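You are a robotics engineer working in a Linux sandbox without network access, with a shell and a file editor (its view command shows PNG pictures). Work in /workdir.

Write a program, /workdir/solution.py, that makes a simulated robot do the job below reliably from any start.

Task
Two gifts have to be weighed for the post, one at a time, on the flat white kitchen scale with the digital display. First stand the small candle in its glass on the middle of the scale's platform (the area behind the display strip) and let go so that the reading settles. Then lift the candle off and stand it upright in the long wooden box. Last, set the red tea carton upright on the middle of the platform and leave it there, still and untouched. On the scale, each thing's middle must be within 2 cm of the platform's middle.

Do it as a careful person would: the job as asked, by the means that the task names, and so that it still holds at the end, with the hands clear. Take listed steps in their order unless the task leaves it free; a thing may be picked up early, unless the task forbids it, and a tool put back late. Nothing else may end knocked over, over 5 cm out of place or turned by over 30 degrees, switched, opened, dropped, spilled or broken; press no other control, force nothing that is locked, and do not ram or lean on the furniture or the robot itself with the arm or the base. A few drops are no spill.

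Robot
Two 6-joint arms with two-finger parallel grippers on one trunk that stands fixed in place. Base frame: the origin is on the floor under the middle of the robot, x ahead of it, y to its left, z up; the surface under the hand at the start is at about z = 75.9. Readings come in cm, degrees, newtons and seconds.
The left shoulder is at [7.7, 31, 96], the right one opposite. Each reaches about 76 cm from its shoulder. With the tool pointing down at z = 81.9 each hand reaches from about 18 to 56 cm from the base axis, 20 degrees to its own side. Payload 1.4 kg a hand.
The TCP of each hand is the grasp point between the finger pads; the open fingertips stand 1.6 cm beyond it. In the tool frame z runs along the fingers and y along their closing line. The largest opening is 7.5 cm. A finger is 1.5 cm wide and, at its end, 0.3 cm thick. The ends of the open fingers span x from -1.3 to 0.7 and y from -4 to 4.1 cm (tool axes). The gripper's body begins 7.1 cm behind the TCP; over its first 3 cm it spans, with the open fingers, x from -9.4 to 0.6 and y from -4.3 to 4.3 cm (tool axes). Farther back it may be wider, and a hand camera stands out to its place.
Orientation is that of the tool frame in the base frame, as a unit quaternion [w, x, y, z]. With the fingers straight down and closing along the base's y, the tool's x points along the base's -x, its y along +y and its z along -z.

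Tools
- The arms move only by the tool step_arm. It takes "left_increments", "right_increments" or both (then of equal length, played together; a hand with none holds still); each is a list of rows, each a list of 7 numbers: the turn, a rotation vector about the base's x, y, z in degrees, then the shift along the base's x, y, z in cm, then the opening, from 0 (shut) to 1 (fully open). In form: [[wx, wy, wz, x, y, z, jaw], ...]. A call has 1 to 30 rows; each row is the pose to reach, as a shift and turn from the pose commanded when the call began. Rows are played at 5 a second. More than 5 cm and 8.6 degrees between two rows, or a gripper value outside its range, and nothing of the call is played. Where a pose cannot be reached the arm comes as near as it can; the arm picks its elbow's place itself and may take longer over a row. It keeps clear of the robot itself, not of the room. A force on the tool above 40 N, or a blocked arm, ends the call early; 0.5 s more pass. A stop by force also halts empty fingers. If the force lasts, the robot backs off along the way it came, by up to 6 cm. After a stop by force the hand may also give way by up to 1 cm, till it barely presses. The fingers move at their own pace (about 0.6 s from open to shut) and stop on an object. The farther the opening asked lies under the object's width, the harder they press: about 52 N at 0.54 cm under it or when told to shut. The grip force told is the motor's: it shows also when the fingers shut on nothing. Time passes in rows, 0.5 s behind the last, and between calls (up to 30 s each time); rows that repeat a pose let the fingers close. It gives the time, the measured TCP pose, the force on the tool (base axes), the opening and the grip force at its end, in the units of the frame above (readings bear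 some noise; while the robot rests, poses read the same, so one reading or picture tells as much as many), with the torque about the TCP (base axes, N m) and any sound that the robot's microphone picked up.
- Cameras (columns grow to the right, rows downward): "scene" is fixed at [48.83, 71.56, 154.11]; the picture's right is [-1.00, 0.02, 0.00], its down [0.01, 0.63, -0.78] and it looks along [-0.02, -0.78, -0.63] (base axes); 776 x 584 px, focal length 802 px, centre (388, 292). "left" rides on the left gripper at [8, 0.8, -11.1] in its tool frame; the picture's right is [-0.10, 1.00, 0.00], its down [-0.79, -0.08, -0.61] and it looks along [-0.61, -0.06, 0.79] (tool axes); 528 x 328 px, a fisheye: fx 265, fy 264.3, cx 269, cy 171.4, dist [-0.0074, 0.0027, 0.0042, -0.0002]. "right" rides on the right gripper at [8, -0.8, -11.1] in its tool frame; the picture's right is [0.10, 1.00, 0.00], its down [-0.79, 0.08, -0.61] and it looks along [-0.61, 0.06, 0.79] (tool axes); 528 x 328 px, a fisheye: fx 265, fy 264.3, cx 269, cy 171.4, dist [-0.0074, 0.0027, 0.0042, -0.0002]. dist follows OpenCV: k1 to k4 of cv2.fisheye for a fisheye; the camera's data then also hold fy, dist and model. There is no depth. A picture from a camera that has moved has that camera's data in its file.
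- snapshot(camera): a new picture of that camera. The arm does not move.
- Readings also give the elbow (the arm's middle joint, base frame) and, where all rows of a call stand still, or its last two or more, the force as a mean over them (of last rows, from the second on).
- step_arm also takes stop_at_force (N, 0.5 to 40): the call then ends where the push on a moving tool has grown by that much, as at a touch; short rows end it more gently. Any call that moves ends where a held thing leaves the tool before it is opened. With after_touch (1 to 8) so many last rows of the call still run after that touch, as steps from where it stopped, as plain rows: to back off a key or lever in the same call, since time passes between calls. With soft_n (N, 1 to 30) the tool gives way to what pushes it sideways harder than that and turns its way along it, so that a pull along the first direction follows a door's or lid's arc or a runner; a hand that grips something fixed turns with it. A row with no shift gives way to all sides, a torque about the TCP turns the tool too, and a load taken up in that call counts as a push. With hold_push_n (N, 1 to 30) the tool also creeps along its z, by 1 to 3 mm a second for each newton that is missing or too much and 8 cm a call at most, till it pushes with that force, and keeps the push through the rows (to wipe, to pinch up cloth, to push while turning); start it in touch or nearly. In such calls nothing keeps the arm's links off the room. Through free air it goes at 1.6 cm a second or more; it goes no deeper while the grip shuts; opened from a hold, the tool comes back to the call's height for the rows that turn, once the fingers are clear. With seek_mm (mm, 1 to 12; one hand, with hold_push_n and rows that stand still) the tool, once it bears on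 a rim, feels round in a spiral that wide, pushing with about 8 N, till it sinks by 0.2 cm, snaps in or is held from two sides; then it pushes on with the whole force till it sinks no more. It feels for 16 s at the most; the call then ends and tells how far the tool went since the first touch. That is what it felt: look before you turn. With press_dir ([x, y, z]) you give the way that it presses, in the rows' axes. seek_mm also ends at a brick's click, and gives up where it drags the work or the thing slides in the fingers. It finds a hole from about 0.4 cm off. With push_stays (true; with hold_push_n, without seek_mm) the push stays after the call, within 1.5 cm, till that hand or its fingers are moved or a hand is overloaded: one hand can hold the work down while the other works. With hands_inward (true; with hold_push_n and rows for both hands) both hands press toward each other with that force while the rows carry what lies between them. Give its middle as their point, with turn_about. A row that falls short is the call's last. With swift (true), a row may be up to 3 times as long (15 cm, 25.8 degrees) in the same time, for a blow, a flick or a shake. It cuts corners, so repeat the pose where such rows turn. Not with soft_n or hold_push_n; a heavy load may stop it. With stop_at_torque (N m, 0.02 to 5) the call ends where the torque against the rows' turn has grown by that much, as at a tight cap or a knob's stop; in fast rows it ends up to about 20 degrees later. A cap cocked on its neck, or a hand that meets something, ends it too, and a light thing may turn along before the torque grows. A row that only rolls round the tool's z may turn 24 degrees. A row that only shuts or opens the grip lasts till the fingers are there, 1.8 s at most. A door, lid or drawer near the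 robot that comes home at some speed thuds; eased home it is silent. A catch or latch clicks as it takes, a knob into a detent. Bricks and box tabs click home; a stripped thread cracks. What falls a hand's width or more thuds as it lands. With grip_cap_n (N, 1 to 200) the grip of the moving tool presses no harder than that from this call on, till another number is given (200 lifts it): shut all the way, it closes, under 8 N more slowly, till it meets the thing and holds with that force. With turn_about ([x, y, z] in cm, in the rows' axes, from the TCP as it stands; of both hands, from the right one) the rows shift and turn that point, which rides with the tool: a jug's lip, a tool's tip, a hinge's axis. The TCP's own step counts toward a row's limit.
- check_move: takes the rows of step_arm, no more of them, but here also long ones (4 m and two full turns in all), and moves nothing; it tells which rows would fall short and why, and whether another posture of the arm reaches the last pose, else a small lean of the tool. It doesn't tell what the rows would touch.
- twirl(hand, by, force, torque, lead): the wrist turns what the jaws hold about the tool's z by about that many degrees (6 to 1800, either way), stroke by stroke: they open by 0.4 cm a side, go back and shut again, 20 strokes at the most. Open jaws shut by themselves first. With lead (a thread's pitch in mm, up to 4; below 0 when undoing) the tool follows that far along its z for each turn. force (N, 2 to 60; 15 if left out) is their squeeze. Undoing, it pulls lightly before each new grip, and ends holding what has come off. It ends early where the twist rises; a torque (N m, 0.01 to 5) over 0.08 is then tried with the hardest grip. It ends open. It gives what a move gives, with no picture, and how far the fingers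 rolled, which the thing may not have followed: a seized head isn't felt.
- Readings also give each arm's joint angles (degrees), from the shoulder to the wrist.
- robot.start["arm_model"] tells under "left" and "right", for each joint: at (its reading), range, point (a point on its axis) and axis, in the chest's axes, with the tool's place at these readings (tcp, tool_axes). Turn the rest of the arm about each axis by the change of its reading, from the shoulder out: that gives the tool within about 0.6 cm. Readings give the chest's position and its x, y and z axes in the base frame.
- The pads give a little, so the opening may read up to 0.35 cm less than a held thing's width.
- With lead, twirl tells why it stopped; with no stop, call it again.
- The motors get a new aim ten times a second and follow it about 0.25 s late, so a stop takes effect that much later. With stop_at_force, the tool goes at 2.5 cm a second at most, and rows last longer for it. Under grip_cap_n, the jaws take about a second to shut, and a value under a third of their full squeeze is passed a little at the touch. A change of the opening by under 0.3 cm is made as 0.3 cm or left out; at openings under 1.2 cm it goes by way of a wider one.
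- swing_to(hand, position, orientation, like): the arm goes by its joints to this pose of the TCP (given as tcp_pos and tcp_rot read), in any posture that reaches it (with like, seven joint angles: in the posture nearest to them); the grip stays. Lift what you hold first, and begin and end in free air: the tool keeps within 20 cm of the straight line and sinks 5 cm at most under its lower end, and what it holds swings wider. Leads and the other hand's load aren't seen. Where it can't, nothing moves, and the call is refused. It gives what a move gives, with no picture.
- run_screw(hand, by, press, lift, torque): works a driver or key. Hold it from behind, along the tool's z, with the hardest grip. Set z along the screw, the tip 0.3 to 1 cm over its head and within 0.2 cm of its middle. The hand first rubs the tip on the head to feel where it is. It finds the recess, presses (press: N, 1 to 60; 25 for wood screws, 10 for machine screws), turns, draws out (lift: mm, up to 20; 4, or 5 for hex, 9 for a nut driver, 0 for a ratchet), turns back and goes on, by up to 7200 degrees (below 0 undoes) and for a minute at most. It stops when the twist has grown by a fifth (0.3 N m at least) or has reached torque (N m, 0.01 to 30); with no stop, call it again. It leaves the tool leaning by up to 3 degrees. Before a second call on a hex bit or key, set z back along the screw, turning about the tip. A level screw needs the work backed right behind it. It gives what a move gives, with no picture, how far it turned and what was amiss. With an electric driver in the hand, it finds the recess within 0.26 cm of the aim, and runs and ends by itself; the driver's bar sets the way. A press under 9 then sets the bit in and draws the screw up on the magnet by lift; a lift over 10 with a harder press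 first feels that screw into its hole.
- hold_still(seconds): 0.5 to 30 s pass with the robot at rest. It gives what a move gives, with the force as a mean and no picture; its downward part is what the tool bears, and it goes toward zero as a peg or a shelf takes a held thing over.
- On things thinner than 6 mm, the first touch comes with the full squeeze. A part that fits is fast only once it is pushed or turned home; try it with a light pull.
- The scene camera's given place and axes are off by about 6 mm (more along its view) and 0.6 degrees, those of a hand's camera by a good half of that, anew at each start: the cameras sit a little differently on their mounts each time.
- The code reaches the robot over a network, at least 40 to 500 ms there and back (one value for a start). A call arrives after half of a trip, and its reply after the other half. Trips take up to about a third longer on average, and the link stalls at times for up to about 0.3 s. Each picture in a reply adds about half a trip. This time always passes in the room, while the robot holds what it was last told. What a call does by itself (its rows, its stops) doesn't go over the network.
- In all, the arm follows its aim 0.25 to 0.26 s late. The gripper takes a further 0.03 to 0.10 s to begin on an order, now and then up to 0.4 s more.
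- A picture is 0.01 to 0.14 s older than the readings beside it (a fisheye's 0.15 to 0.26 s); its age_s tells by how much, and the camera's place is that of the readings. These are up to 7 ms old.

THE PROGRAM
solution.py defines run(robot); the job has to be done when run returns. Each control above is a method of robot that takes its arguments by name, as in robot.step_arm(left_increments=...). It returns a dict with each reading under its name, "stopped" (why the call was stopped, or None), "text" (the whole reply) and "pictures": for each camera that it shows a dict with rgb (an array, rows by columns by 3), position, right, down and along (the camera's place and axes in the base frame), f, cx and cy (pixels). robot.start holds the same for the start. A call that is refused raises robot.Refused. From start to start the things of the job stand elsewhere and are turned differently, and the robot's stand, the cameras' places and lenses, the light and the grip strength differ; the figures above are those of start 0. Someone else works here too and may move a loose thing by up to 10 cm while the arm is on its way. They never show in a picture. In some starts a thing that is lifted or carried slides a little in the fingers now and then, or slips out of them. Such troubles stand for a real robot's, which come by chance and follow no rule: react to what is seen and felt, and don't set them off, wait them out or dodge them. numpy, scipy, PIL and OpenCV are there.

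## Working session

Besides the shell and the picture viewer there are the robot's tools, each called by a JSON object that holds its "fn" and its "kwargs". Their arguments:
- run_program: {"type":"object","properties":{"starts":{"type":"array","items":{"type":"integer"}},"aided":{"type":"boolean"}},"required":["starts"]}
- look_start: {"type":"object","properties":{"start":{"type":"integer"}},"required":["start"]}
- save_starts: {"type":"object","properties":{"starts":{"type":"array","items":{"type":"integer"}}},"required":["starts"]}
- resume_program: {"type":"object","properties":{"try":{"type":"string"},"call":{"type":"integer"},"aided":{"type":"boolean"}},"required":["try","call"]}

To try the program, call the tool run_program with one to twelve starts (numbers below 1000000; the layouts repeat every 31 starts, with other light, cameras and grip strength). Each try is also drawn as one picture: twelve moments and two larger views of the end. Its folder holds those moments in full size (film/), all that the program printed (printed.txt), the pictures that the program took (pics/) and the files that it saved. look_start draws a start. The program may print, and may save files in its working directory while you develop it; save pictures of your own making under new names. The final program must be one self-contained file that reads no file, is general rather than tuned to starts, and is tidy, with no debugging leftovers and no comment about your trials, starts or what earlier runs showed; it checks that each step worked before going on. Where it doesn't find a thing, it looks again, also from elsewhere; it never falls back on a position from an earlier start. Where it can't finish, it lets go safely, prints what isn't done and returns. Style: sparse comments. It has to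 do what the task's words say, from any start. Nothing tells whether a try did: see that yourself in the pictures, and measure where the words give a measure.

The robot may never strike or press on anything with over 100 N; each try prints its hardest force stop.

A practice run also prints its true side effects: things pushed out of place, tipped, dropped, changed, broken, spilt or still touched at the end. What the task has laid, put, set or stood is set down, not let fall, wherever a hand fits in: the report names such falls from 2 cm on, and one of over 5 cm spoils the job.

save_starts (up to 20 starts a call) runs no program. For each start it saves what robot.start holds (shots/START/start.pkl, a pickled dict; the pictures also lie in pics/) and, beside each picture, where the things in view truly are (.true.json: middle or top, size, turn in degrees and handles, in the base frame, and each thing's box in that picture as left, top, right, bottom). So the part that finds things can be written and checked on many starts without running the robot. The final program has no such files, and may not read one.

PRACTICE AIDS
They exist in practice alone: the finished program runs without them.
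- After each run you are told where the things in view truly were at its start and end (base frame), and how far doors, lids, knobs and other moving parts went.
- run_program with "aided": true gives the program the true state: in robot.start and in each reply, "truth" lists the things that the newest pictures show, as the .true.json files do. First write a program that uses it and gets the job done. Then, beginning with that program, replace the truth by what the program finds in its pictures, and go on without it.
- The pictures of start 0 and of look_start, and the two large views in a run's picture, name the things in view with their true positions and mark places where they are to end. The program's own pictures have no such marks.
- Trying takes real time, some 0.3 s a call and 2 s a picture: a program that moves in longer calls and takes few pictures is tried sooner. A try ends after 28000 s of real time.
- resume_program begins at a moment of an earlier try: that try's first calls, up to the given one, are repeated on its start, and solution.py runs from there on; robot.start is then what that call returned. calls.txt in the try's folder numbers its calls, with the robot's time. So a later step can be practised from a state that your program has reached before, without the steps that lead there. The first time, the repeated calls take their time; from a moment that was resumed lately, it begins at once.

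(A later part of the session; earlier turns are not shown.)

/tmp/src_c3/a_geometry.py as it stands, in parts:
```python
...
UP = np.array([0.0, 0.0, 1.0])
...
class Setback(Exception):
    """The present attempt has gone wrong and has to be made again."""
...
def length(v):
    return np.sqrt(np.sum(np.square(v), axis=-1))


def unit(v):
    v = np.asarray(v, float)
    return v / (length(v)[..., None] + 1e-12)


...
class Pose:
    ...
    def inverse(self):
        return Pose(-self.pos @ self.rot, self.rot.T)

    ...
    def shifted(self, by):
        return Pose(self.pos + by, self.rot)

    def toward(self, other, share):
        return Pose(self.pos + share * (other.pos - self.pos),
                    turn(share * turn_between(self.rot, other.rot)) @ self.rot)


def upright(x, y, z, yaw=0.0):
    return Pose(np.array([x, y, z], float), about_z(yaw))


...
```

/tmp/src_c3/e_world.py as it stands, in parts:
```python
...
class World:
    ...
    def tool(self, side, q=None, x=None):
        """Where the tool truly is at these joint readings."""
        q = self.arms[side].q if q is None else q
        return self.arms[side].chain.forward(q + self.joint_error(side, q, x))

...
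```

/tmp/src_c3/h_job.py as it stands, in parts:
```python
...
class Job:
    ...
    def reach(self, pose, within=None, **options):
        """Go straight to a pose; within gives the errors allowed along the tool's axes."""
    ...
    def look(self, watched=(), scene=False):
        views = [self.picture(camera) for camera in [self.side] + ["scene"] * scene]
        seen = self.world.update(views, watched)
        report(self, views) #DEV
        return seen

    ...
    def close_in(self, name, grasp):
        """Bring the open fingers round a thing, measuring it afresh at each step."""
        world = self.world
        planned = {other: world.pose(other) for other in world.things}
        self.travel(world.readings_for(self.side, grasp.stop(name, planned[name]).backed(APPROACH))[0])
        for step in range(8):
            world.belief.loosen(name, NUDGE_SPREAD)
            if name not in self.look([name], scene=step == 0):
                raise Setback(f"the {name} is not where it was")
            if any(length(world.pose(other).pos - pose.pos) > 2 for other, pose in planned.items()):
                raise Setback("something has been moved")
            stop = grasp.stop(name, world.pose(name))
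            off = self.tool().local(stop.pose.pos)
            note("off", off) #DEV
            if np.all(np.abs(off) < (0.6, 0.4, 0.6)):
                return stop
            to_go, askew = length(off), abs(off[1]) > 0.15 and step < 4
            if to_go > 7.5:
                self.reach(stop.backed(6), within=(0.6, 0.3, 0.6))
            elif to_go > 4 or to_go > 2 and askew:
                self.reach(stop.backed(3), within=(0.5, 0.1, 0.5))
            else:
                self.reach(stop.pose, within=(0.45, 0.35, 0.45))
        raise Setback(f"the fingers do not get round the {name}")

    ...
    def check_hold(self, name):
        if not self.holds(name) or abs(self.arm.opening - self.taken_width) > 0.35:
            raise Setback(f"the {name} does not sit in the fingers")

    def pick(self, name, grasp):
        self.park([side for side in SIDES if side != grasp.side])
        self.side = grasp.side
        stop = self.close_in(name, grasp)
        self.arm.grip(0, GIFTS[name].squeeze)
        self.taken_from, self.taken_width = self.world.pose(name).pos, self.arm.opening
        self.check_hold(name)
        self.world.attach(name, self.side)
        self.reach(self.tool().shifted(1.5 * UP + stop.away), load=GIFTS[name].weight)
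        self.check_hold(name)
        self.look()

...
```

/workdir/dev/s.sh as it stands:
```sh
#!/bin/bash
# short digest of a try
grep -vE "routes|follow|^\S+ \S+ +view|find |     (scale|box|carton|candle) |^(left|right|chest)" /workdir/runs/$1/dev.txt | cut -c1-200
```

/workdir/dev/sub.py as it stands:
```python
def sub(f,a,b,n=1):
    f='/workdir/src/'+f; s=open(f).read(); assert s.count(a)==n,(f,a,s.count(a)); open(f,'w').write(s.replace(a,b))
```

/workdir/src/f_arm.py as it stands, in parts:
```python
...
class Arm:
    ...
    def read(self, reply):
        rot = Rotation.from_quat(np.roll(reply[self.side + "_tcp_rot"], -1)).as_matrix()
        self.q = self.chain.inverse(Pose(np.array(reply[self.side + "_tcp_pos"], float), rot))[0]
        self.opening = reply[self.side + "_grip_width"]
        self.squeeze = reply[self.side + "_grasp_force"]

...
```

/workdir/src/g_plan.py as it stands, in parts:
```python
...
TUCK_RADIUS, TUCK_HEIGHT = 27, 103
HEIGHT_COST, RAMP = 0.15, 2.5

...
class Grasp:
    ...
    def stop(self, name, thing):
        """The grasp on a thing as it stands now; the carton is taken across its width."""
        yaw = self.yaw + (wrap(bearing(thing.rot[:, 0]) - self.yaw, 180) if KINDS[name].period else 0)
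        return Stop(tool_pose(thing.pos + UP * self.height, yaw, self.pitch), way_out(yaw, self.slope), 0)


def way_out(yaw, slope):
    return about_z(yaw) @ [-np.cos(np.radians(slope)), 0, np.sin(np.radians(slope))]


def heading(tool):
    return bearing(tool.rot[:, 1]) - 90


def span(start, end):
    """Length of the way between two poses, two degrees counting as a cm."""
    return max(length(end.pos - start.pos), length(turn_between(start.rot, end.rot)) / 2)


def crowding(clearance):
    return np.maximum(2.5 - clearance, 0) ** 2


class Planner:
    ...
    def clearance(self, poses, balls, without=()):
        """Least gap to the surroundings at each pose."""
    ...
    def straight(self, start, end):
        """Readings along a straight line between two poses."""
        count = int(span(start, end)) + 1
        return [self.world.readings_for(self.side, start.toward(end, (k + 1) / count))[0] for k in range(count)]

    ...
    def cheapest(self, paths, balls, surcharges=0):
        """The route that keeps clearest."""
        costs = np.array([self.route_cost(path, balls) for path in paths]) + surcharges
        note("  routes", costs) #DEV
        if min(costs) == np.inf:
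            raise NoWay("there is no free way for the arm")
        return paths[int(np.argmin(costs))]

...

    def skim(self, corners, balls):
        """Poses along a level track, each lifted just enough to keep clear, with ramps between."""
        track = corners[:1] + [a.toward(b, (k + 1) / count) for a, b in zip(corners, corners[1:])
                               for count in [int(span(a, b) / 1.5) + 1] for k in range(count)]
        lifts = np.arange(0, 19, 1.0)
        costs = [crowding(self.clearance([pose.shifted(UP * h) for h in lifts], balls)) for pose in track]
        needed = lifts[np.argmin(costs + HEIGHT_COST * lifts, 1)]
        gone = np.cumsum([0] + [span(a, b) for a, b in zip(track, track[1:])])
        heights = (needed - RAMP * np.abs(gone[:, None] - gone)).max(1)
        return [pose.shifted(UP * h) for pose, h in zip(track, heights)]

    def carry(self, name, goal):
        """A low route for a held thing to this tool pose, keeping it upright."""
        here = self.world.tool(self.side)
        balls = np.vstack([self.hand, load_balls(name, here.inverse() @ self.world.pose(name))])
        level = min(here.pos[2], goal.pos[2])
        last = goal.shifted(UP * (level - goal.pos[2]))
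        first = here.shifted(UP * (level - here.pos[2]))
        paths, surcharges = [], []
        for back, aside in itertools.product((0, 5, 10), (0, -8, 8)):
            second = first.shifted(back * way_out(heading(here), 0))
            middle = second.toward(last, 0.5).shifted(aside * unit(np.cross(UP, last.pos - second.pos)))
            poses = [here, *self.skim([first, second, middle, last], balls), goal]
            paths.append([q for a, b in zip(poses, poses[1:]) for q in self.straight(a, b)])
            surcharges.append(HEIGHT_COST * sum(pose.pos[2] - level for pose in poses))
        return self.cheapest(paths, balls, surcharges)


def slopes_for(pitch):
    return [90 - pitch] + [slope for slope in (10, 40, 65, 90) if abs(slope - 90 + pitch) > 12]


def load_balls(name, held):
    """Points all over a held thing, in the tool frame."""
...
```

```bash
cd /workdir && cat > /tmp/e2.py <<'E'
exec(open('/workdir/dev/sub.py').read())
s=open('/workdir/src/g_plan.py').read()
a=s.index('    def skim('); b=s.index('\n\ndef slopes_for')
s=s[:a]+'''    def skim(self, corners, balls):
        """Poses along a track, as low as keeps them clear, and the cost of their heights."""
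        track = [a.toward(b, k / count) for a, b in zip(corners, corners[1:])
                 for count in [int(length(b.pos - a.pos) / 1.5) + 1] for k in range(count)]
        track = corners[:1] * 3 + track + corners[-1:] * 4
        first, last = corners[0].pos[2], corners[-1].pos[2]
        levels = min(first, last) + np.arange(19.0)
        climb = np.abs(levels[:, None] - levels)
        total, choices = 100 * np.abs(levels - first), []
        for pose in track:
            gaps = self.clearance([pose.at_height(level) for level in levels], balls)
            costs = total[:, None] + np.where(climb > 4, np.inf, CLIMB_COST * climb) \\
                + (crowding(gaps) + HEIGHT_COST * (levels - levels[0])) * np.maximum(climb / 1.5, 1)
            choices.append(costs.argmin(0))
            total = costs.min(0)
        picked = [np.argmin(total + 100 * np.abs(levels - last))]
        for choice in choices[:0:-1]:
            picked.insert(0, choice[picked[0]])
        return [pose.at_height(levels[k]) for pose, k in zip(track, picked)][1:-1], HEIGHT_COST * sum(picked)

    def carry(self, name, goal):
        """A low route for a held thing to this tool pose, keeping it upright."""
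        here = self.world.tool(self.side)
        balls = np.vstack([self.hand, load_balls(name, here.inverse() @ self.world.pose(name))])
        paths, surcharges = [], []
        for back, aside in itertools.product((0, 5, 10), (0, -8, 8)):
            backed = here.shifted(back * way_out(heading(here), 0))
            middle = backed.toward(goal, 0.5).shifted(aside * unit(np.cross(UP, goal.pos - backed.pos)))
            poses, surcharge = self.skim([here, backed, middle, goal], balls)
            paths.append([q for a, b in zip([here, *poses], [*poses, goal]) for q in self.straight(a, b)])
            surcharges.append(surcharge)
        return self.cheapest(paths, balls, surcharges)
'''+s[b:]
s=s.replace('int(length(b.pos - a.pos) / 1.5)','int(span(a, b) / 1.5)').replace('HEIGHT_COST, RAMP = 0.15, 2.5','HEIGHT_COST, CLIMB_COST = 0.15, 0.4')
open('/workdir/src/g_plan.py','w').write(s)
sub('a_geometry.py','''    def toward(''','''    def at_height(self, z):
        return self.shifted(UP * (z - self.pos[2]))

    def toward(''')
E
python3 /tmp/e2.py && python3 /tmp/p2.py 0 1 2 3 4 5 17 28
```

```text
0 candle scale left 65 1.6s gap 1.7 h 3 3 4 4 4 4 4 4 4 4 4 4 4 4 4 4 5
0 candle box right 20 1.5s gap 2.1 h 4 4 4 4 4 4 4 4 4 4 5 6 8 10 11 11 11 11 11 11 11 11
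0 carton scale right 40 1.1s gap 2.3 h 2 2 2 3 4 4 4 4 4 4 4 4 5
1 candle scale right 50 1.2s gap 2.1 h 3 3 3 3 3 4 4 4 4 4 4 4 4 4 5
1 candle box left 45 1.4s gap 2.0 h 4 4 4 4 4 4 4 4 4 4 5 6 8 9 11 11 11 11 11 11 11 11 11
1 carton scale left 30 1.0s gap 2.4 h 2 2 2 3 4 4 4 4 4 4 4 4 5
2 candle scale left 65 2.4s gap 1.5 h 3 3 3 3 4 4 4 4 4 4 4 4 4 4 4 4 4 4 4 4 4 4 4 5
2 candle box left 35 1.1s gap 2.1 h 4 4 4 4 4 4 4 5 7 8 10 11 11 11 11 11 11 11 11
2 carton scale right 40 1.2s gap 2.3 h 2 2 2 3 4 4 4 4 4 4 4 4 5
3 candle scale left 60 1.7s gap 2.0 h 3 4 4 4 4 4 4 4 5 5 5 5 5 5 5 5 5 5 5 5 5
3 candle box right 20 1.4s gap 2.2 h 4 4 4 4 4 4 4 4 4 4 5 7 8 10 11 11 11 11 11 11 11 11
3 carton scale right 30 1.1s gap 2.4 h 2 2 2 3 4 4 4 4 4 4 4 4 5
4 candle scale left 70 1.5s gap 1.3 h 3 3 4 4 5 5 5 5 5 5 5 5 5 5 5 5 5
4 candle box right 30 1.4s gap 2.2 h 4 4 4 4 5 6 8 9 11 11 11 11 11 11 10 9 9 9 10 11 11
4 carton scale right 50 1.1s gap 2.1 h 2 2 2 3 4 4 4 4 4 4 4 4 5
5 candle scale right 50 1.2s gap 2.1 h 3 3 3 3 3 4 4 4 4 4 4 4 4 4 5
5 candle box left 50 1.3s gap 1.7 h 4 4 4 4 4 4 4 4 5 7 8 10 11 12 12 12 12 11 11 11
5 carton scale left 30 1.0s gap 2.4 h 2 2 2 3 4 4 4 4 4 4 4 4 5
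17 candle scale right 50 1.3s gap 2.1 h 3 3 3 3 3 4 4 4 4 4 4 4 4 4 5
17 candle box left 55 1.3s gap 2.1 h 5 5 5 5 5 5 7 9 10 12 12 12 12 12 11 11 11 11 11
17 carton scale left 30 1.0s gap 2.4 h 2 2 2 3 4 4 4 4 4 4 4 4 5
28 candle scale left 60 1.6s gap 2.1 h 3 4 4 4 4 4 5 5 5 5 5 5 5 5 5 5 5
28 candle box left 35 1.6s gap 2.1 h 4 4 4 4 4 4 4 5 6 8 10 11 11 11 11 11 11 11 10 10 10 11 11
28 carton scale right 30 1.1s gap 2.4 h 2 2 2 3 4 4 4 4 4 4 4 4 5
```

View /tmp/v/a.png

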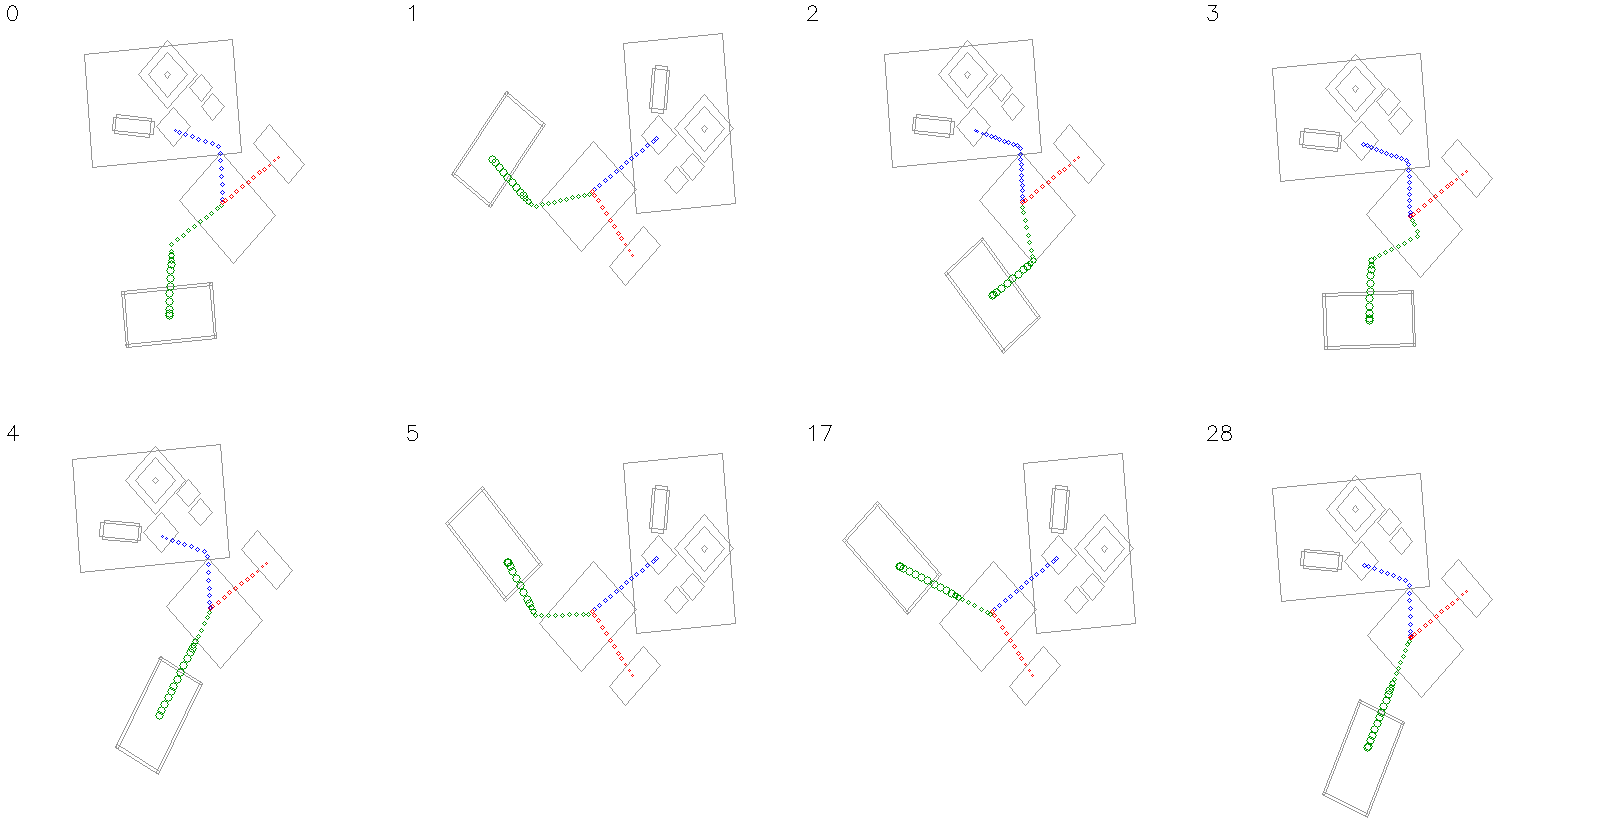

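```bash
cd /workdir && cat > /tmp/e3.py <<'E'
exec(open('/workdir/dev/sub.py').read())
sub('g_plan.py','''        return [pose.at_height(levels[k]) for pose, k in zip(track, picked)][1:-1], HEIGHT_COST * sum(picked)
''','''        poses = [pose.at_height(levels[k]) for pose, k in zip(track, picked)]
        return poses[1:-1], HEIGHT_COST * sum(picked) + LENGTH_COST * len(track)
''')
sub('g_plan.py','HEIGHT_COST, CLIMB_COST = 0.15, 0.4','HEIGHT_COST, CLIMB_COST, LENGTH_COST = 0.15, 0.4, 0.7')
sub('g_plan.py','and the cost of their heights.','and what that way costs.')
s=open('/workdir/src/h_job.py').read()
a=s.index('            to_go, askew = length(off)'); b=s.index('        raise Setback(f"the fingers do not get round')
s=s[:a]+'''            askew, blocked = abs(off[1]) > 0.1 + 0.03 * step, was_in and length(off) > 1
            was_in = length(off) < 4 and not (askew or blocked)
            if was_in:
                self.reach(stop.pose, in_touch=True)
            elif length(off) < 7.5:
                self.reach(stop.backed(3), within=(0.5, 0.1, 0.5))
            else:
                self.reach(stop.backed(6), within=(0.6, 0.3, 0.6))
'''+s[b:]
s=s.replace('        for step in range(8):\n','        was_in = False\n        for step in range(12):\n')
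s=s.replace('''        self.check_hold(name)
        self.look()
''','''        self.check_hold(name)
        self.look(scene=True)
''')
open('/workdir/src/h_job.py','w').write(s)
E
python3 /tmp/e3.py && python3 /tmp/p2.py 0 1 3 5 | cut -c1-120 && dev/build.sh; python3 - <<'E'
import cv2,numpy as np
ims=[cv2.imread('/workdir/runs/009_start17/v%02d.jpg'%i) for i in (14,15,16,17,18,19,20,21,22,23,24,25)]
ims=[cv2.resize(i,(528,340)) for i in ims]
cv2.imwrite('/tmp/v/a.jpg',np.vstack([np.hstack(ims[i:i+3]) for i in range(0,12,3)]))
E
```

```text
0 candle scale left 65 1.7s gap 1.7 h 3 3 4 4 4 4 4 4 4 4 4 4 4 4 4 4 5
0 candle box right 20 1.5s gap 1.9 h 4 4 4 4 4 4 4 5 7 8 10 11 11 11 11 11 11 11 11 11
0 carton scale right 40 1.0s gap 2.3 h 2 2 2 3 4 4 4 4 4 4 4 4 5
1 candle scale right 50 1.2s gap 2.1 h 3 3 3 3 3 4 4 4 4 4 4 4 4 4 5
1 candle box left 45 1.4s gap 2.0 h 4 4 4 4 4 4 4 4 4 4 5 6 8 9 11 11 11 11 11 11 11 11 11
1 carton scale left 30 1.0s gap 2.4 h 2 2 2 3 4 4 4 4 4 4 4 4 5
3 candle scale left 60 2.0s gap 2.0 h 3 4 4 4 4 4 4 4 5 5 5 5 5 5 5 5 5 5 5 5 5
3 candle box right 20 1.3s gap 2.0 h 4 4 4 4 4 4 6 7 9 11 11 11 11 11 11 11 11 11
3 carton scale right 30 1.2s gap 2.4 h 2 2 2 3 4 4 4 4 4 4 4 4 5
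5 candle scale right 50 1.1s gap 2.1 h 3 3 3 3 3 4 4 4 4 4 4 4 4 4 5
5 candle box left 50 1.2s gap 2.0 h 4 4 4 4 4 4 6 7 9 11 12 12 12 12 12 11 11 11
5 carton scale left 30 1.2s gap 2.4 h 2 2 2 3 4 4 4 4 4 4 4 4 5
```

View /tmp/v/a.jpg

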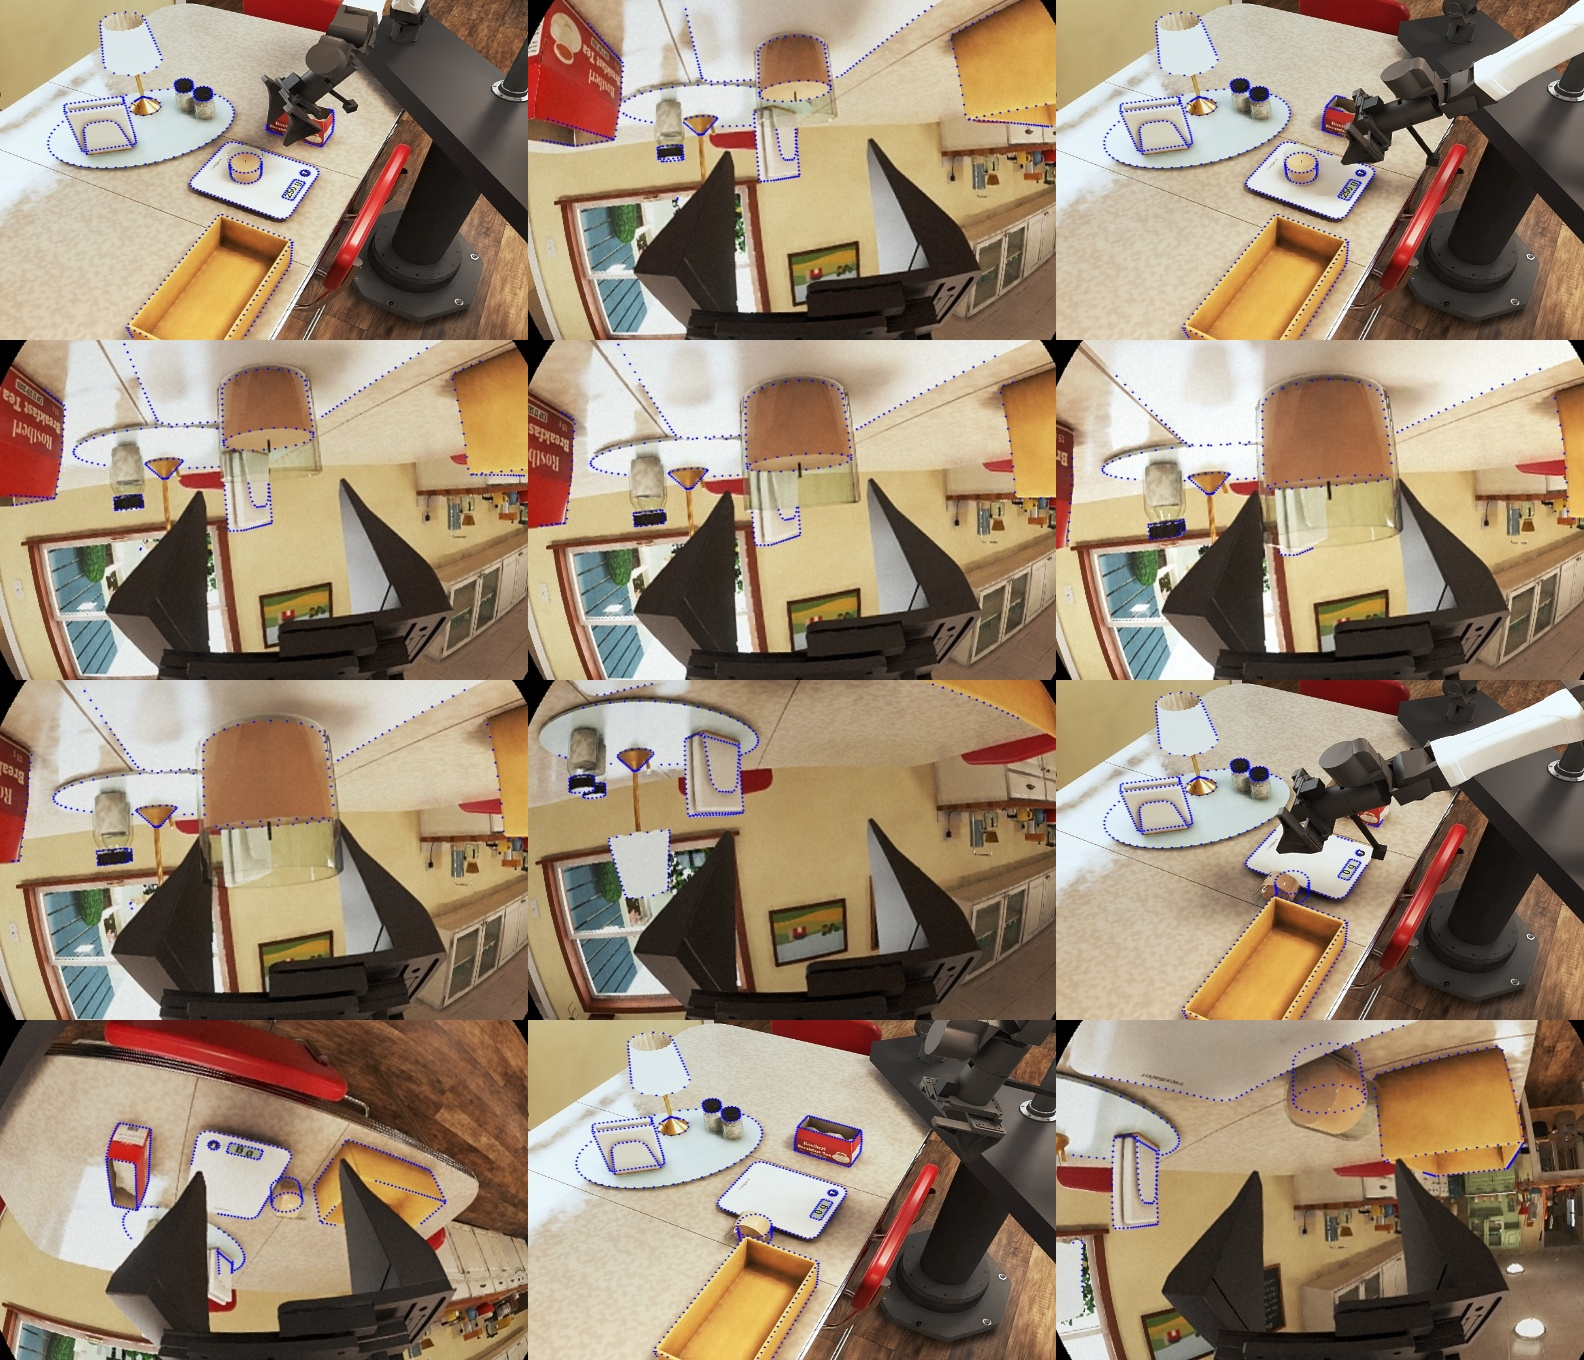

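{"fn": "run_program", "kwargs": {"starts": [17,19,22,23,24,25,26,27,28,29,30,7], "aided": true}}

```text
start 17: the program ran to its end; ended at 223 s after 90 calls; force stops 0; side effects: none; picture: runs/010_start17/film.png
truly, at the start (base frame, cm): jar candle middle [71.2, -16.8, 80.1], turned 135.0 degrees; kitchen scale pan top [57.1, 2.3, 77.8], turned -135.0 degrees; peg box top [70.6, 30.8, 76.7], turned 45.0 degrees; tea box middle [41.0, -9.9, 79.9], turned 135.0 degrees; kitchen scale tare button middle [45.9, 5.7, 77.9], slid to -0.0 (shut 0.0, open 0.2); kitchen scale middle [55.9, 3.5, 76.9], turned -135.0 degrees; table pepper shaker middle [60.0, -21.8, 81.0], turned 135.0 degrees; table salt shaker middle [63.3, -26.5, 81.0], turned 135.0 degrees
truly, at the end (base frame, cm): jar candle middle [66.1, 26.8, 80.0], turned 122.0 degrees; peg box top [70.6, 30.8, 76.7], turned 45.0 degrees; tea box middle [57.3, 2.3, 81.7], turned 153.0 degrees
truly, parts that move: kitchen scale tare button slides from 0 (shut) to 2 (open) mm: -0 at the start, -0 to -0 on the way, -0 at the end; table lamp switch turns from 0 (shut) to 50 (open) degrees: 50 at the start, 50 to 50 on the way, 50 at the end
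calls 91 cpu 83

start 19: the program ran to its end; ended at 221 s after 85 calls; force stops 0; side effects: none; picture: runs/010_start19/film.png
truly, at the start (base frame, cm): jar candle middle [73.3, 7.6, 80.1], turned -135.0 degrees; kitchen scale pan top [54.3, -6.5, 77.8], turned -45.0 degrees; peg box top [29.8, 1.9, 76.7], turned -128.0 degrees; tea box middle [66.5, -22.6, 79.9], turned -135.0 degrees; peg box middle [29.8, 1.9, 80.5], turned -128.0 degrees; kitchen scale tare button middle [50.8, -17.7, 77.9], slid to -0.0 (shut 0.0, open 0.2); kitchen scale middle [53.0, -7.8, 76.9], turned -45.0 degrees; wad of napkins middle [72.7, 19.2, 83.6], turned -95.0 degrees
truly, at the end (base frame, cm): jar candle middle [31.5, 4.3, 80.0], turned 142.0 degrees; kitchen scale pan top [54.3, -6.5, 77.8], turned -45.0 degrees; peg box top [29.8, 1.9, 76.7], turned -128.0 degrees; tea box middle [54.7, -6.5, 81.7], turned -154.0 degrees
truly, parts that move: kitchen scale tare button slides from 0 (shut) to 2 (open) mm: -0 at the start, -0 to -0 on the way, -0 at the end; table lamp switch turns from 0 (shut) to 50 (open) degrees: 50 at the start, 50 to 50 on the way, 50 at the end
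calls 86 cpu 82

start 22: the program ran to its end; ended at 470 s after 248 calls; force stops 0; side effects: none; picture: runs/010_start22/film.png
truly, at the start (base frame, cm): jar candle middle [73.3, 7.6, 80.1], turned -135.0 degrees; kitchen scale pan top [54.4, -6.6, 77.8], turned -45.0 degrees; peg box top [32.0, 3.2, 76.7], turned 124.0 degrees; tea box middle [66.5, -22.6, 79.9], turned -135.0 degrees; peg box middle [32.0, 3.2, 80.5], turned 124.0 degrees; kitchen scale tare button middle [51.0, -17.8, 77.9], slid to -0.0 (shut 0.0, open 0.2); kitchen scale middle [53.2, -7.8, 76.9], turned -45.0 degrees
truly, at the end (base frame, cm): jar candle middle [31.8, 2.6, 80.0], turned 104.0 degrees; kitchen scale pan top [54.4, -6.6, 77.8], turned -45.0 degrees; peg box top [32.0, 3.2, 76.7], turned 124.0 degrees; tea box middle [54.5, -6.3, 81.7], turned -153.0 degrees
truly, parts that move: kitchen scale tare button slides from 0 (shut) to 2 (open) mm: -0 at the start, -0 to -0 on the way, -0 at the end; table lamp switch turns from 0 (shut) to 50 (open) degrees: 50 at the start, 50 to 50 on the way, 50 at the end
Setback: stopped in row 8 (left hand): the arm was blocked; the commanded pose is now the measured one
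Setback: the candle is not where it was
Setback: the fingers do not get round the candle
Setback: the fingers do not get round the candle
Setback: stopped in row 6 (left hand): the held thing left the tool; the commanded pose is now the measured one
Setback: something has been moved
calls 249 cpu 124

start 23: the program ran to its end; ended at 220 s after 86 calls; force stops 0; side effects: none; picture: runs/010_start23/film.png
truly, at the start (base frame, cm): jar candle middle [73.3, 7.6, 80.1], turned -135.0 degrees; kitchen scale pan top [54.3, -6.5, 77.8], turned -45.0 degrees; peg box top [27.5, 8.0, 76.7], turned -72.0 degrees; tea box middle [66.5, -22.6, 79.9], turned -135.0 degrees; kitchen scale tare button middle [50.8, -17.7, 77.9], slid to -0.0 (shut 0.0, open 0.2); kitchen scale middle [53.0, -7.8, 76.9], turned -45.0 degrees; peg box middle [27.5, 8.0, 80.5], turned -72.0 degrees
truly, at the end (base frame, cm): jar candle middle [27.5, 7.8, 80.0], turned 174.0 degrees; kitchen scale pan top [54.3, -6.5, 77.8], turned -45.0 degrees; tea box middle [54.8, -6.0, 81.7], turned -154.0 degrees
truly, parts that move: kitchen scale tare button slides from 0 (shut) to 2 (open) mm: -0 at the start, -0 to -0 on the way, -0 at the end; table lamp switch turns from 0 (shut) to 50 (open) degrees: 50 at the start, 50 to 50 on the way, 50 at the end
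calls 87 cpu 92

start 24: the program ran to its end; ended at 227 s after 90 calls; force stops 0; side effects: none; picture: runs/010_start24/film.png
truly, at the start (base frame, cm): jar candle middle [71.2, -16.8, 80.1], turned 135.0 degrees; kitchen scale pan top [57.1, 2.3, 77.8], turned -135.0 degrees; peg box top [67.6, 32.4, 76.7], turned 57.0 degrees; tea box middle [41.0, -9.9, 79.9], turned 135.0 degrees; kitchen scale tare button middle [45.9, 5.7, 77.9], slid to -0.0 (shut 0.0, open 0.2); kitchen scale middle [55.9, 3.5, 76.9], turned -135.0 degrees; table pepper shaker middle [60.0, -21.8, 81.0], turned 135.0 degrees; table salt shaker middle [63.3, -26.5, 81.0], turned 135.0 degrees
truly, at the end (base frame, cm): jar candle middle [66.1, 29.9, 80.0], turned 142.0 degrees; peg box top [67.6, 32.4, 76.7], turned 57.0 degrees; tea box middle [57.3, 2.1, 81.7], turned 152.0 degrees
truly, parts that move: kitchen scale tare button slides from 0 (shut) to 2 (open) mm: -0 at the start, -0 to -0 on the way, -0 at the end; table lamp switch turns from 0 (shut) to 50 (open) degrees: 50 at the start, 50 to 50 on the way, 50 at the end
Setback: something has been moved
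calls 91 cpu 87

start 25: the program ran to its end; ended at 199 s after 86 calls; force stops 0; side effects: none; picture: runs/010_start25/film.png
truly, at the start (base frame, cm): jar candle middle [71.2, -16.8, 80.1], turned 135.0 degrees; kitchen scale pan top [57.1, 2.3, 77.8], turned -135.0 degrees; peg box top [70.5, 31.2, 76.7], turned -127.0 degrees; tea box middle [41.0, -9.9, 79.9], turned 135.0 degrees; kitchen scale tare button middle [45.9, 5.7, 77.9], slid to -0.0 (shut 0.0, open 0.2); kitchen scale middle [55.9, 3.5, 76.9], turned -135.0 degrees; table pepper shaker middle [60.0, -21.8, 81.0], turned 135.0 degrees; table salt shaker middle [63.3, -26.5, 81.0], turned 135.0 degrees
truly, at the end (base frame, cm): jar candle middle [69.4, 28.5, 80.0], turned 139.0 degrees; kitchen scale pan top [57.1, 2.3, 77.8], turned -135.0 degrees; tea box middle [57.2, 2.0, 81.7], turned 151.0 degrees
truly, parts that move: kitchen scale tare button slides from 0 (shut) to 2 (open) mm: -0 at the start, -0 to -0 on the way, -0 at the end; table lamp switch turns from 0 (shut) to 50 (open) degrees: 50 at the start, 50 to 50 on the way, 50 at the end
calls 87 cpu 84

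start 26: the program ran to its end; ended at 222 s after 89 calls; force stops 0; side effects: none; picture: runs/010_start26/film.png
truly, at the start (base frame, cm): jar candle middle [73.3, 14.6, 80.1], turned -135.0 degrees; kitchen scale pan top [54.3, 0.6, 77.8], turned -45.0 degrees; peg box top [29.8, 12.5, 76.7], turned -127.0 degrees; tea box middle [66.5, -15.6, 79.9], turned -135.0 degrees; peg box middle [29.8, 12.5, 80.5], turned -127.0 degrees; kitchen scale tare button middle [50.8, -10.7, 77.9], slid to -0.0 (shut 0.0, open 0.2); kitchen scale middle [53.0, -0.7, 76.9], turned -45.0 degrees; wad of napkins middle [72.7, 26.2, 83.6], turned -95.0 degrees; wad of napkins middle [74.4, 25.7, 84.0], turned -95.0 degrees; napkin holder middle [73.5, 26.2, 81.8], turned -95.0 degrees
truly, at the end (base frame, cm): jar candle middle [31.3, 15.3, 80.0], turned -161.0 degrees; kitchen scale pan top [54.3, 0.6, 77.8], turned -45.0 degrees; tea box middle [54.5, 0.6, 81.7], turned -148.0 degrees
truly, parts that move: kitchen scale tare button slides from 0 (shut) to 2 (open) mm: -0 at the start, -0 to -0 on the way, -0 at the end; table lamp switch turns from 0 (shut) to 50 (open) degrees: 50 at the start, 50 to 50 on the way, 50 at the end
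calls 90 cpu 83

start 27: the program ran to its end; ended at 212 s after 84 calls; force stops 0; side effects: none; picture: runs/010_start27/film.png
truly, at the start (base frame, cm): jar candle middle [71.2, -16.8, 80.1], turned 135.0 degrees; kitchen scale pan top [57.1, 2.3, 77.8], turned -135.0 degrees; tea box middle [41.0, -9.9, 79.9], turned 135.0 degrees; kitchen scale tare button middle [45.9, 5.7, 77.9], slid to -0.0 (shut 0.0, open 0.2); kitchen scale middle [55.9, 3.5, 76.9], turned -135.0 degrees; table pepper shaker middle [60.0, -21.8, 81.0], turned 135.0 degrees; table salt shaker middle [63.3, -26.5, 81.0], turned 135.0 degrees
truly, at the end (base frame, cm): jar candle middle [68.2, 28.2, 80.0], turned -179.0 degrees; kitchen scale pan top [57.1, 2.3, 77.8], turned -135.0 degrees; tea box middle [57.3, 2.2, 81.7], turned 151.0 degrees
truly, parts that move: kitchen scale tare button slides from 0 (shut) to 2 (open) mm: -0 at the start, -0 to -0 on the way, -0 at the end; table lamp switch turns from 0 (shut) to 50 (open) degrees: 50 at the start, 50 to 50 on the way, 50 at the end
calls 85 cpu 82

start 28: the program ran to its end; ended at 2 s after 2 calls; force stops 0; side effects: none; picture: runs/010_start28/film.png
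truly, at the start (base frame, cm): jar candle middle [69.7, 11.0, 80.1], turned -135.0 degrees; kitchen scale pan top [50.7, -3.1, 77.8], turned -45.0 degrees; peg box top [20.4, 10.4, 76.7], turned 156.0 degrees; tea box middle [62.8, -19.2, 79.9], turned -135.0 degrees; peg box middle [20.4, 10.4, 80.5], turned 156.0 degrees; kitchen scale tare button middle [47.2, -14.3, 77.9], slid to -0.0 (shut 0.0, open 0.2); kitchen scale middle [49.4, -4.4, 76.9], turned -45.0 degrees
truly, at the end (base frame, cm): jar candle middle [69.7, 11.0, 80.1], turned -135.0 degrees; kitchen scale pan top [50.7, -3.1, 77.8], turned -45.0 degrees; peg box top [20.4, 10.3, 76.7], turned 156.0 degrees; tea box middle [62.8, -19.2, 79.9], turned -135.0 degrees; peg box middle [20.4, 10.3, 80.5], turned 156.0 degrees; kitchen scale tare button middle [47.2, -14.3, 77.9], slid to -0.0 (shut 0.0, open 0.2); kitchen scale middle [49.4, -4.4, 76.9], turned -45.0 degrees
truly, parts that move: kitchen scale tare button slides from 0 (shut) to 2 (open) mm: -0 at the start, -0 to -0 on the way, -0 at the end
Giving up: the arm fell short
Not done: the candle on the scale
Not done: the candle in the box
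Not done: the carton on the scale
calls 3 cpu 0

start 29: the program ran to its end; ended at 208 s after 85 calls; force stops 0; side effects: none; picture: runs/010_start29/film.png
truly, at the start (base frame, cm): jar candle middle [71.2, -16.8, 80.1], turned 135.0 degrees; kitchen scale pan top [57.1, 2.3, 77.8], turned -135.0 degrees; peg box top [71.2, 26.8, 76.7], turned 44.0 degrees; tea box middle [41.0, -9.9, 79.9], turned 135.0 degrees; kitchen scale tare button middle [45.9, 5.7, 77.9], slid to -0.0 (shut 0.0, open 0.2); table pepper shaker middle [60.0, -21.8, 81.0], turned 135.0 degrees; kitchen scale middle [55.9, 3.5, 76.9], turned -135.0 degrees; table salt shaker middle [63.3, -26.5, 81.0], turned 135.0 degrees; battery table lamp middle [72.8, -29.7, 89.8], turned 135.0 degrees; oval tray middle [74.2, -22.6, 76.4], turned -175.0 degrees; table lamp switch middle [74.7, -27.8, 79.3], turned to 50.0 degrees (shut 0.0, open 50.0); peg box middle [71.2, 26.8, 80.5], turned 44.0 degrees
truly, at the end (base frame, cm): jar candle middle [69.4, 24.6, 80.0], turned 135.0 degrees; kitchen scale pan top [57.1, 2.3, 77.8], turned -135.0 degrees; peg box top [71.2, 26.8, 76.7], turned 43.0 degrees; tea box middle [57.4, 2.1, 81.7], turned 151.0 degrees
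truly, parts that move: kitchen scale tare button slides from 0 (shut) to 2 (open) mm: -0 at the start, -0 to -0 on the way, -0 at the end; table lamp switch turns from 0 (shut) to 50 (open) degrees: 50 at the start, 50 to 50 on the way, 50 at the end
calls 86 cpu 78

start 30: the program ran to its end; ended at 203 s after 90 calls; force stops 0; side effects: none; picture: runs/010_start30/film.png
truly, at the start (base frame, cm): jar candle middle [73.3, 7.6, 80.1], turned -135.0 degrees; kitchen scale pan top [54.3, -6.5, 77.8], turned -45.0 degrees; peg box top [30.0, 10.6, 76.7], turned 128.0 degrees; tea box middle [66.5, -22.6, 79.9], turned -135.0 degrees; kitchen scale tare button middle [50.8, -17.7, 77.9], slid to -0.0 (shut 0.0, open 0.2); peg box middle [30.0, 10.6, 80.5], turned 128.0 degrees; kitchen scale middle [53.0, -7.8, 76.9], turned -45.0 degrees
truly, at the end (base frame, cm): jar candle middle [29.7, 10.2, 80.0], turned 172.0 degrees; kitchen scale pan top [54.3, -6.5, 77.8], turned -45.0 degrees; peg box top [30.0, 10.6, 76.7], turned 128.0 degrees; tea box middle [54.1, -6.5, 81.7], turned -154.0 degrees
truly, parts that move: kitchen scale tare button slides from 0 (shut) to 2 (open) mm: -0 at the start, -0 to -0 on the way, -0 at the end; table lamp switch turns from 0 (shut) to 50 (open) degrees: 50 at the start, 50 to 50 on the way, 50 at the end
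calls 91 cpu 79

start 7: the program ran to its end; ended at 307 s after 101 calls; force stops 0; side effects: none; picture: runs/010_start7/film.png
truly, at the start (base frame, cm): jar candle middle [69.8, 11.1, 80.1], turned -135.0 degrees; kitchen scale pan top [52.0, -3.8, 77.8], turned -45.0 degrees; peg box top [32.4, 9.8, 76.7], turned 109.0 degrees; tea box middle [62.9, -19.1, 79.9], turned -135.0 degrees; kitchen scale tare button middle [48.6, -15.1, 77.9], slid to -0.0 (shut 0.0, open 0.2); kitchen scale middle [50.8, -5.1, 76.9], turned -45.0 degrees; peg box middle [32.4, 9.8, 80.5], turned 109.0 degrees; table pepper shaker middle [74.8, -0.1, 81.0], turned -135.0 degrees
truly, at the end (base frame, cm): jar candle middle [32.2, 9.1, 80.0], turned 112.0 degrees; kitchen scale pan top [52.0, -3.8, 77.8], turned -45.0 degrees; peg box top [32.4, 9.8, 76.7], turned 109.0 degrees; tea box middle [62.9, -19.1, 79.9], turned -135.0 degrees
truly, parts that move: kitchen scale tare button slides from 0 (shut) to 2 (open) mm: -0 at the start, -0 to -0 on the way, -0 at the end; table lamp switch turns from 0 (shut) to 50 (open) degrees: 50 at the start, 50 to 50 on the way, 50 at the end
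Setback: the candle does not stand where it should
Setback: the candle is not where it was
alg/_linalg.py", line 1862, in svd
    u, s, vh = gufunc(a, signature=signature)
               ~~~~~~^^^^^^^^^^^^^^^^^^^^^^^^
    raise LinAlgError("SVD did not converge")
numpy.linalg.LinAlgError: SVD did not converge

calls 102 cpu 141
```

```bash
cd /workdir && cat runs/010_start28/dev.txt | cut -c1-400; echo; dev/s.sh 010_start7 | tail -45; python3 dev/ev.py runs/010_start7 runs/010_start22
```

```text
[0 t0]   routes [1.29 2.4  1.32 2.43 1.32 2.34 1.35 2.37 1.56 2.34 1.59 2.37]
[1 t1] STOPPED time_s: 1.0
left_tcp_pos: [24.34, 31.13, 87.5]
left_tcp_rot: [0.335, 0.137, 0.931, 0.046]
left_contact_force: [0.4, 0.8, -0.4]
left_ft_torque: [-0.01, 0.05, -0.03]
left_grip_width: 7.51
left_grasp_force: 0.0
left_joint angles: [0.3, -51.5, 0.0, 163.8, 28.2, 89.9, -16.3]
left_elbow: [-12.72, 30.09, 112.4]
left hand out of reach, approached as far as the arm can: row 1 (row 1: the arm would meet the robot's body; short by 1.0 cm and 3.0 degrees)
right_tcp_pos: [24.53, -31.28, 87.53]
right_tcp_rot: [0.337, -0.131, 0.931, -0.048]
right_contact_force: [0.8, 0.4, 0.3]
right_ft_torque: [-0.04, 0.0, 0.01]
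right_grip_width: 7.51
right_grasp_force: 0.1
right_joint angles: [-0.3, -51.2, 0.0, 163.7, 27.6, 89.9, -16.3]
right_elbow: [-12.5, -29.89, 112.59]
left joints allow a turn about the tool's z of: [70.0, 0.0]
chest position: [-0.45, -0.5, 96.01]
chest axes: [[1.0, 0.0001, 0.0056], [-0.0001, 1.0, 0.0059], [-0.0056, -0.0059, 1.0]]
[1 t1]   routes [1.26 2.37 1.29 2.4  1.32 2.31 1.35 2.34 1.56 2.34 1.59 2.37]
[2 t2] STOPPED time_s: 1.9
left_tcp_pos: [24.34, 31.13, 87.5]
left_tcp_rot: [0.335, 0.137, 0.931, 0.046]
left_contact_force: [1.2, -0.1, -0.2]
left_ft_torque: [-0.02, -0.02, 0.02]
left_grip_width: 7.51
left_grasp_force: 0.0
left_joint angles: [0.3, -51.5, 0.0, 163.8, 28.2, 89.9, -16.3]
left_elbow: [-12.72, 30.09, 112.4]
left hand out of reach, approached as far as the arm can: row 1 (row 1: the arm would meet the robot's body; short by 1.0 cm and 3.0 degrees)
right_tcp_pos: [24.52, -31.29, 87.54]
right_tcp_rot: [0.337, -0.131, 0.931, -0.048]
right_contact_force: [0.3, -0.1, 0.2]
right_ft_torque: [0.01, -0.01, -0.02]
right_grip_width: 7.51
right_grasp_force: 0.1
right_joint angles: [-0.3, -51.2, 0.0, 163.7, 27.6, 89.9, -16.3]
right_elbow: [-12.6, -29.89, 112.6]
left joints allow a turn about the tool's z of: [70.0, 0.0]
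chest position: [-0.46, -0.51, 96.01]
chest axes: [[1.0, -0.0001, 0.0056], [0.0, 1.0, 0.0058], [-0.0056, -0.0058, 1.0]]

[57 t162] down 0.5 [-0.24 -0.38 -0.12]
[61 t168] MOVED box [  0.32  33.8    9.41 107.38] [  0.41  34.03   9.64 107.38]
[79 t210] AGAIN the candle does not stand where it should
[84 t248] plan candle (np.float64(5.781364771091097), Grasp(side='left', yaw=np.float64(12.993029452733506), pitch=20, height=5.2, slope=90))
[88 t265] AGAIN the candle is not where it was
[96 t278] MOVED candle [-0.21 26.83 24.01  0.  ] [ 0.15 33.98 20.64  0.  ]
[96 t278] plan candle (np.float64(5.211539036380216), Grasp(side='right', yaw=np.float64(16.34492020910576), pitch=35, height=5.2, slope=55))
[101 t306] Traceback (most recent call last):
  File "solution.py", line 1644, in run
    try: _run(Spy(robot))
         ~~~~^^^^^^^^^^^^
  File "solution.py", line 1598, in run
    job.do()
    ~~~~~~^^
  File "solution.py", line 1575, in do
    self.transfer(name, goal)
    ~~~~~~~~~~~~~^^^^^^^^^^^^
  File "solution.py", line 1565, in transfer
    return self.attempt(name, goal)
           ~~~~~~~~~~~~^^^^^^^^^^^^
  File "solution.py", line 1552, in attempt
    self.pick(name, grasp)
    ~~~~~~~~~^^^^^^^^^^^^^
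  File "solution.py", line 1457, in pick
    stop = self.close_in(name, grasp)
  File "solution.py", line 1427, in close_in
    if name not in self.look([name], scene=step == 0):
                   ~~~~~~~~~^^^^^^^^^^^^^^^^^^^^^^^^^
  File "solution.py", line 1372, in look
    seen = self.world.update(views, watched)
  File "solution.py", line 928, in update
    confirmed = {name for view in views for name in self.attempt(view, list(self.things))[2]}
                                                    ~~~~~~~~~~~~^^^^^^^^^^^^^^^^^^^^^^^^^
  File "solution.py", line 804, in attempt
    x = self.rough_fit(view, traces)
  File "solution.py", line 754, in rough_fit
    modes = root @ np.linalg.svd(slopes.reshape(-1, len(x)) @ root, full_matrices=False)[2].T
                   ~~~~~~~~~~~~~^^^^^^^^^^^^^^^^^^^^^^^^^^^^^^^^^^^^^^^^^^^^^^^^^^^^^^^^
    u, s, vh = gufunc(a, signature=signature)
               ~~~~~~^^^^^^^^^^^^^^^^^^^^^^^^
    raise LinAlgError("SVD did not converge")
numpy.linalg.LinAlgError: SVD did not converge

== 010_start7
   13 find scale in ['scene'] [  0.43  52.45  -4.95 315.8 ] [  0.41  52.53  -5.02 315.77] [  0.26  52.38  -4.88 135.
   33 candle on scale, off by 0.4
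   61 MOVED box [  0.32  33.8    9.41 107.38] [  0.41  34.03   9.64 107.38]
   79 find scale in ['scene'] [  0.43  51.77  -6.   314.2 ] [  0.26  51.77  -6.15 134.2 ] [  0.14  52.53  -6.52 316.
   79 AGAIN the candle does not stand where it should
   88 AGAIN the candle is not where it was
   96 MOVED candle [-0.21 26.83 24.01  0.  ] [ 0.15 33.98 20.64  0.  ]
   101 Traceback (most recent call last):
== 010_start22
   13 find scale in ['scene'] [  0.41  52.    -7.5  315.77] [  0.24  52.23  -7.5  135.77] [  0.17  54.62  -4.88 137.
   26 AGAIN stopped in row 8 (left hand): the arm was blocked; the commanded pose is now the measured one
   27 step_arm candle [73.4, 7.5, 80.1] -> [72.6, 8.3, 80.1] dyaw -17.0 tilt 0 
   32 MOVED candle [ 0.42 74.27  7.53  0.  ] [ 0.72 73.64  7.88  0.  ]
   43 AGAIN the candle is not where it was
   83 step_arm candle [72.8, 8.2, 80.1] -> [73.4, 8.0, 80.1] dyaw -8.0 tilt 0 
   83 AGAIN the fingers do not get round the candle
   120 AGAIN the fingers do not get round the candle
   150 AGAIN stopped in row 6 (left hand): the held thing left the tool; the commanded pose is now the measured one
   154 MOVED candle [ 0.09 75.31  7.51  0.  ] [ 0.29 74.68  7.66  0.  ]
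   178 candle on scale, off by 0.3
   205 MOVED box [  0.48  32.89   2.97 122.89] [  0.57  32.89   2.82 123.15]
   211 step_arm carton [66.5, -22.6, 79.9] -> [67.4, -21.8, 79.9] dyaw -1.0 tilt 0 
   215 MOVED carton [  0.3   67.12 -23.2   42.48] [  0.45  67.42 -22.67  42.62]
   216 step_arm carton [67.4, -21.7, 79.9] -> [68.0, -20.9, 79.9] dyaw -1.0 tilt 0 
   220 MOVED carton [  0.39  67.98 -22.26  41.44] [  0.48  68.28 -21.96  41.05]
   220 AGAIN something has been moved
   221 step_arm carton [68.0, -20.9, 79.9] -> [66.8, -20.8, 79.9] dyaw 1.0 tilt 0 
   223 MOVED carton [  0.44  67.8  -21.62  42.44] [  0.7   67.35 -21.92  44.22]
   243 carton on scale, off by 0.3
```

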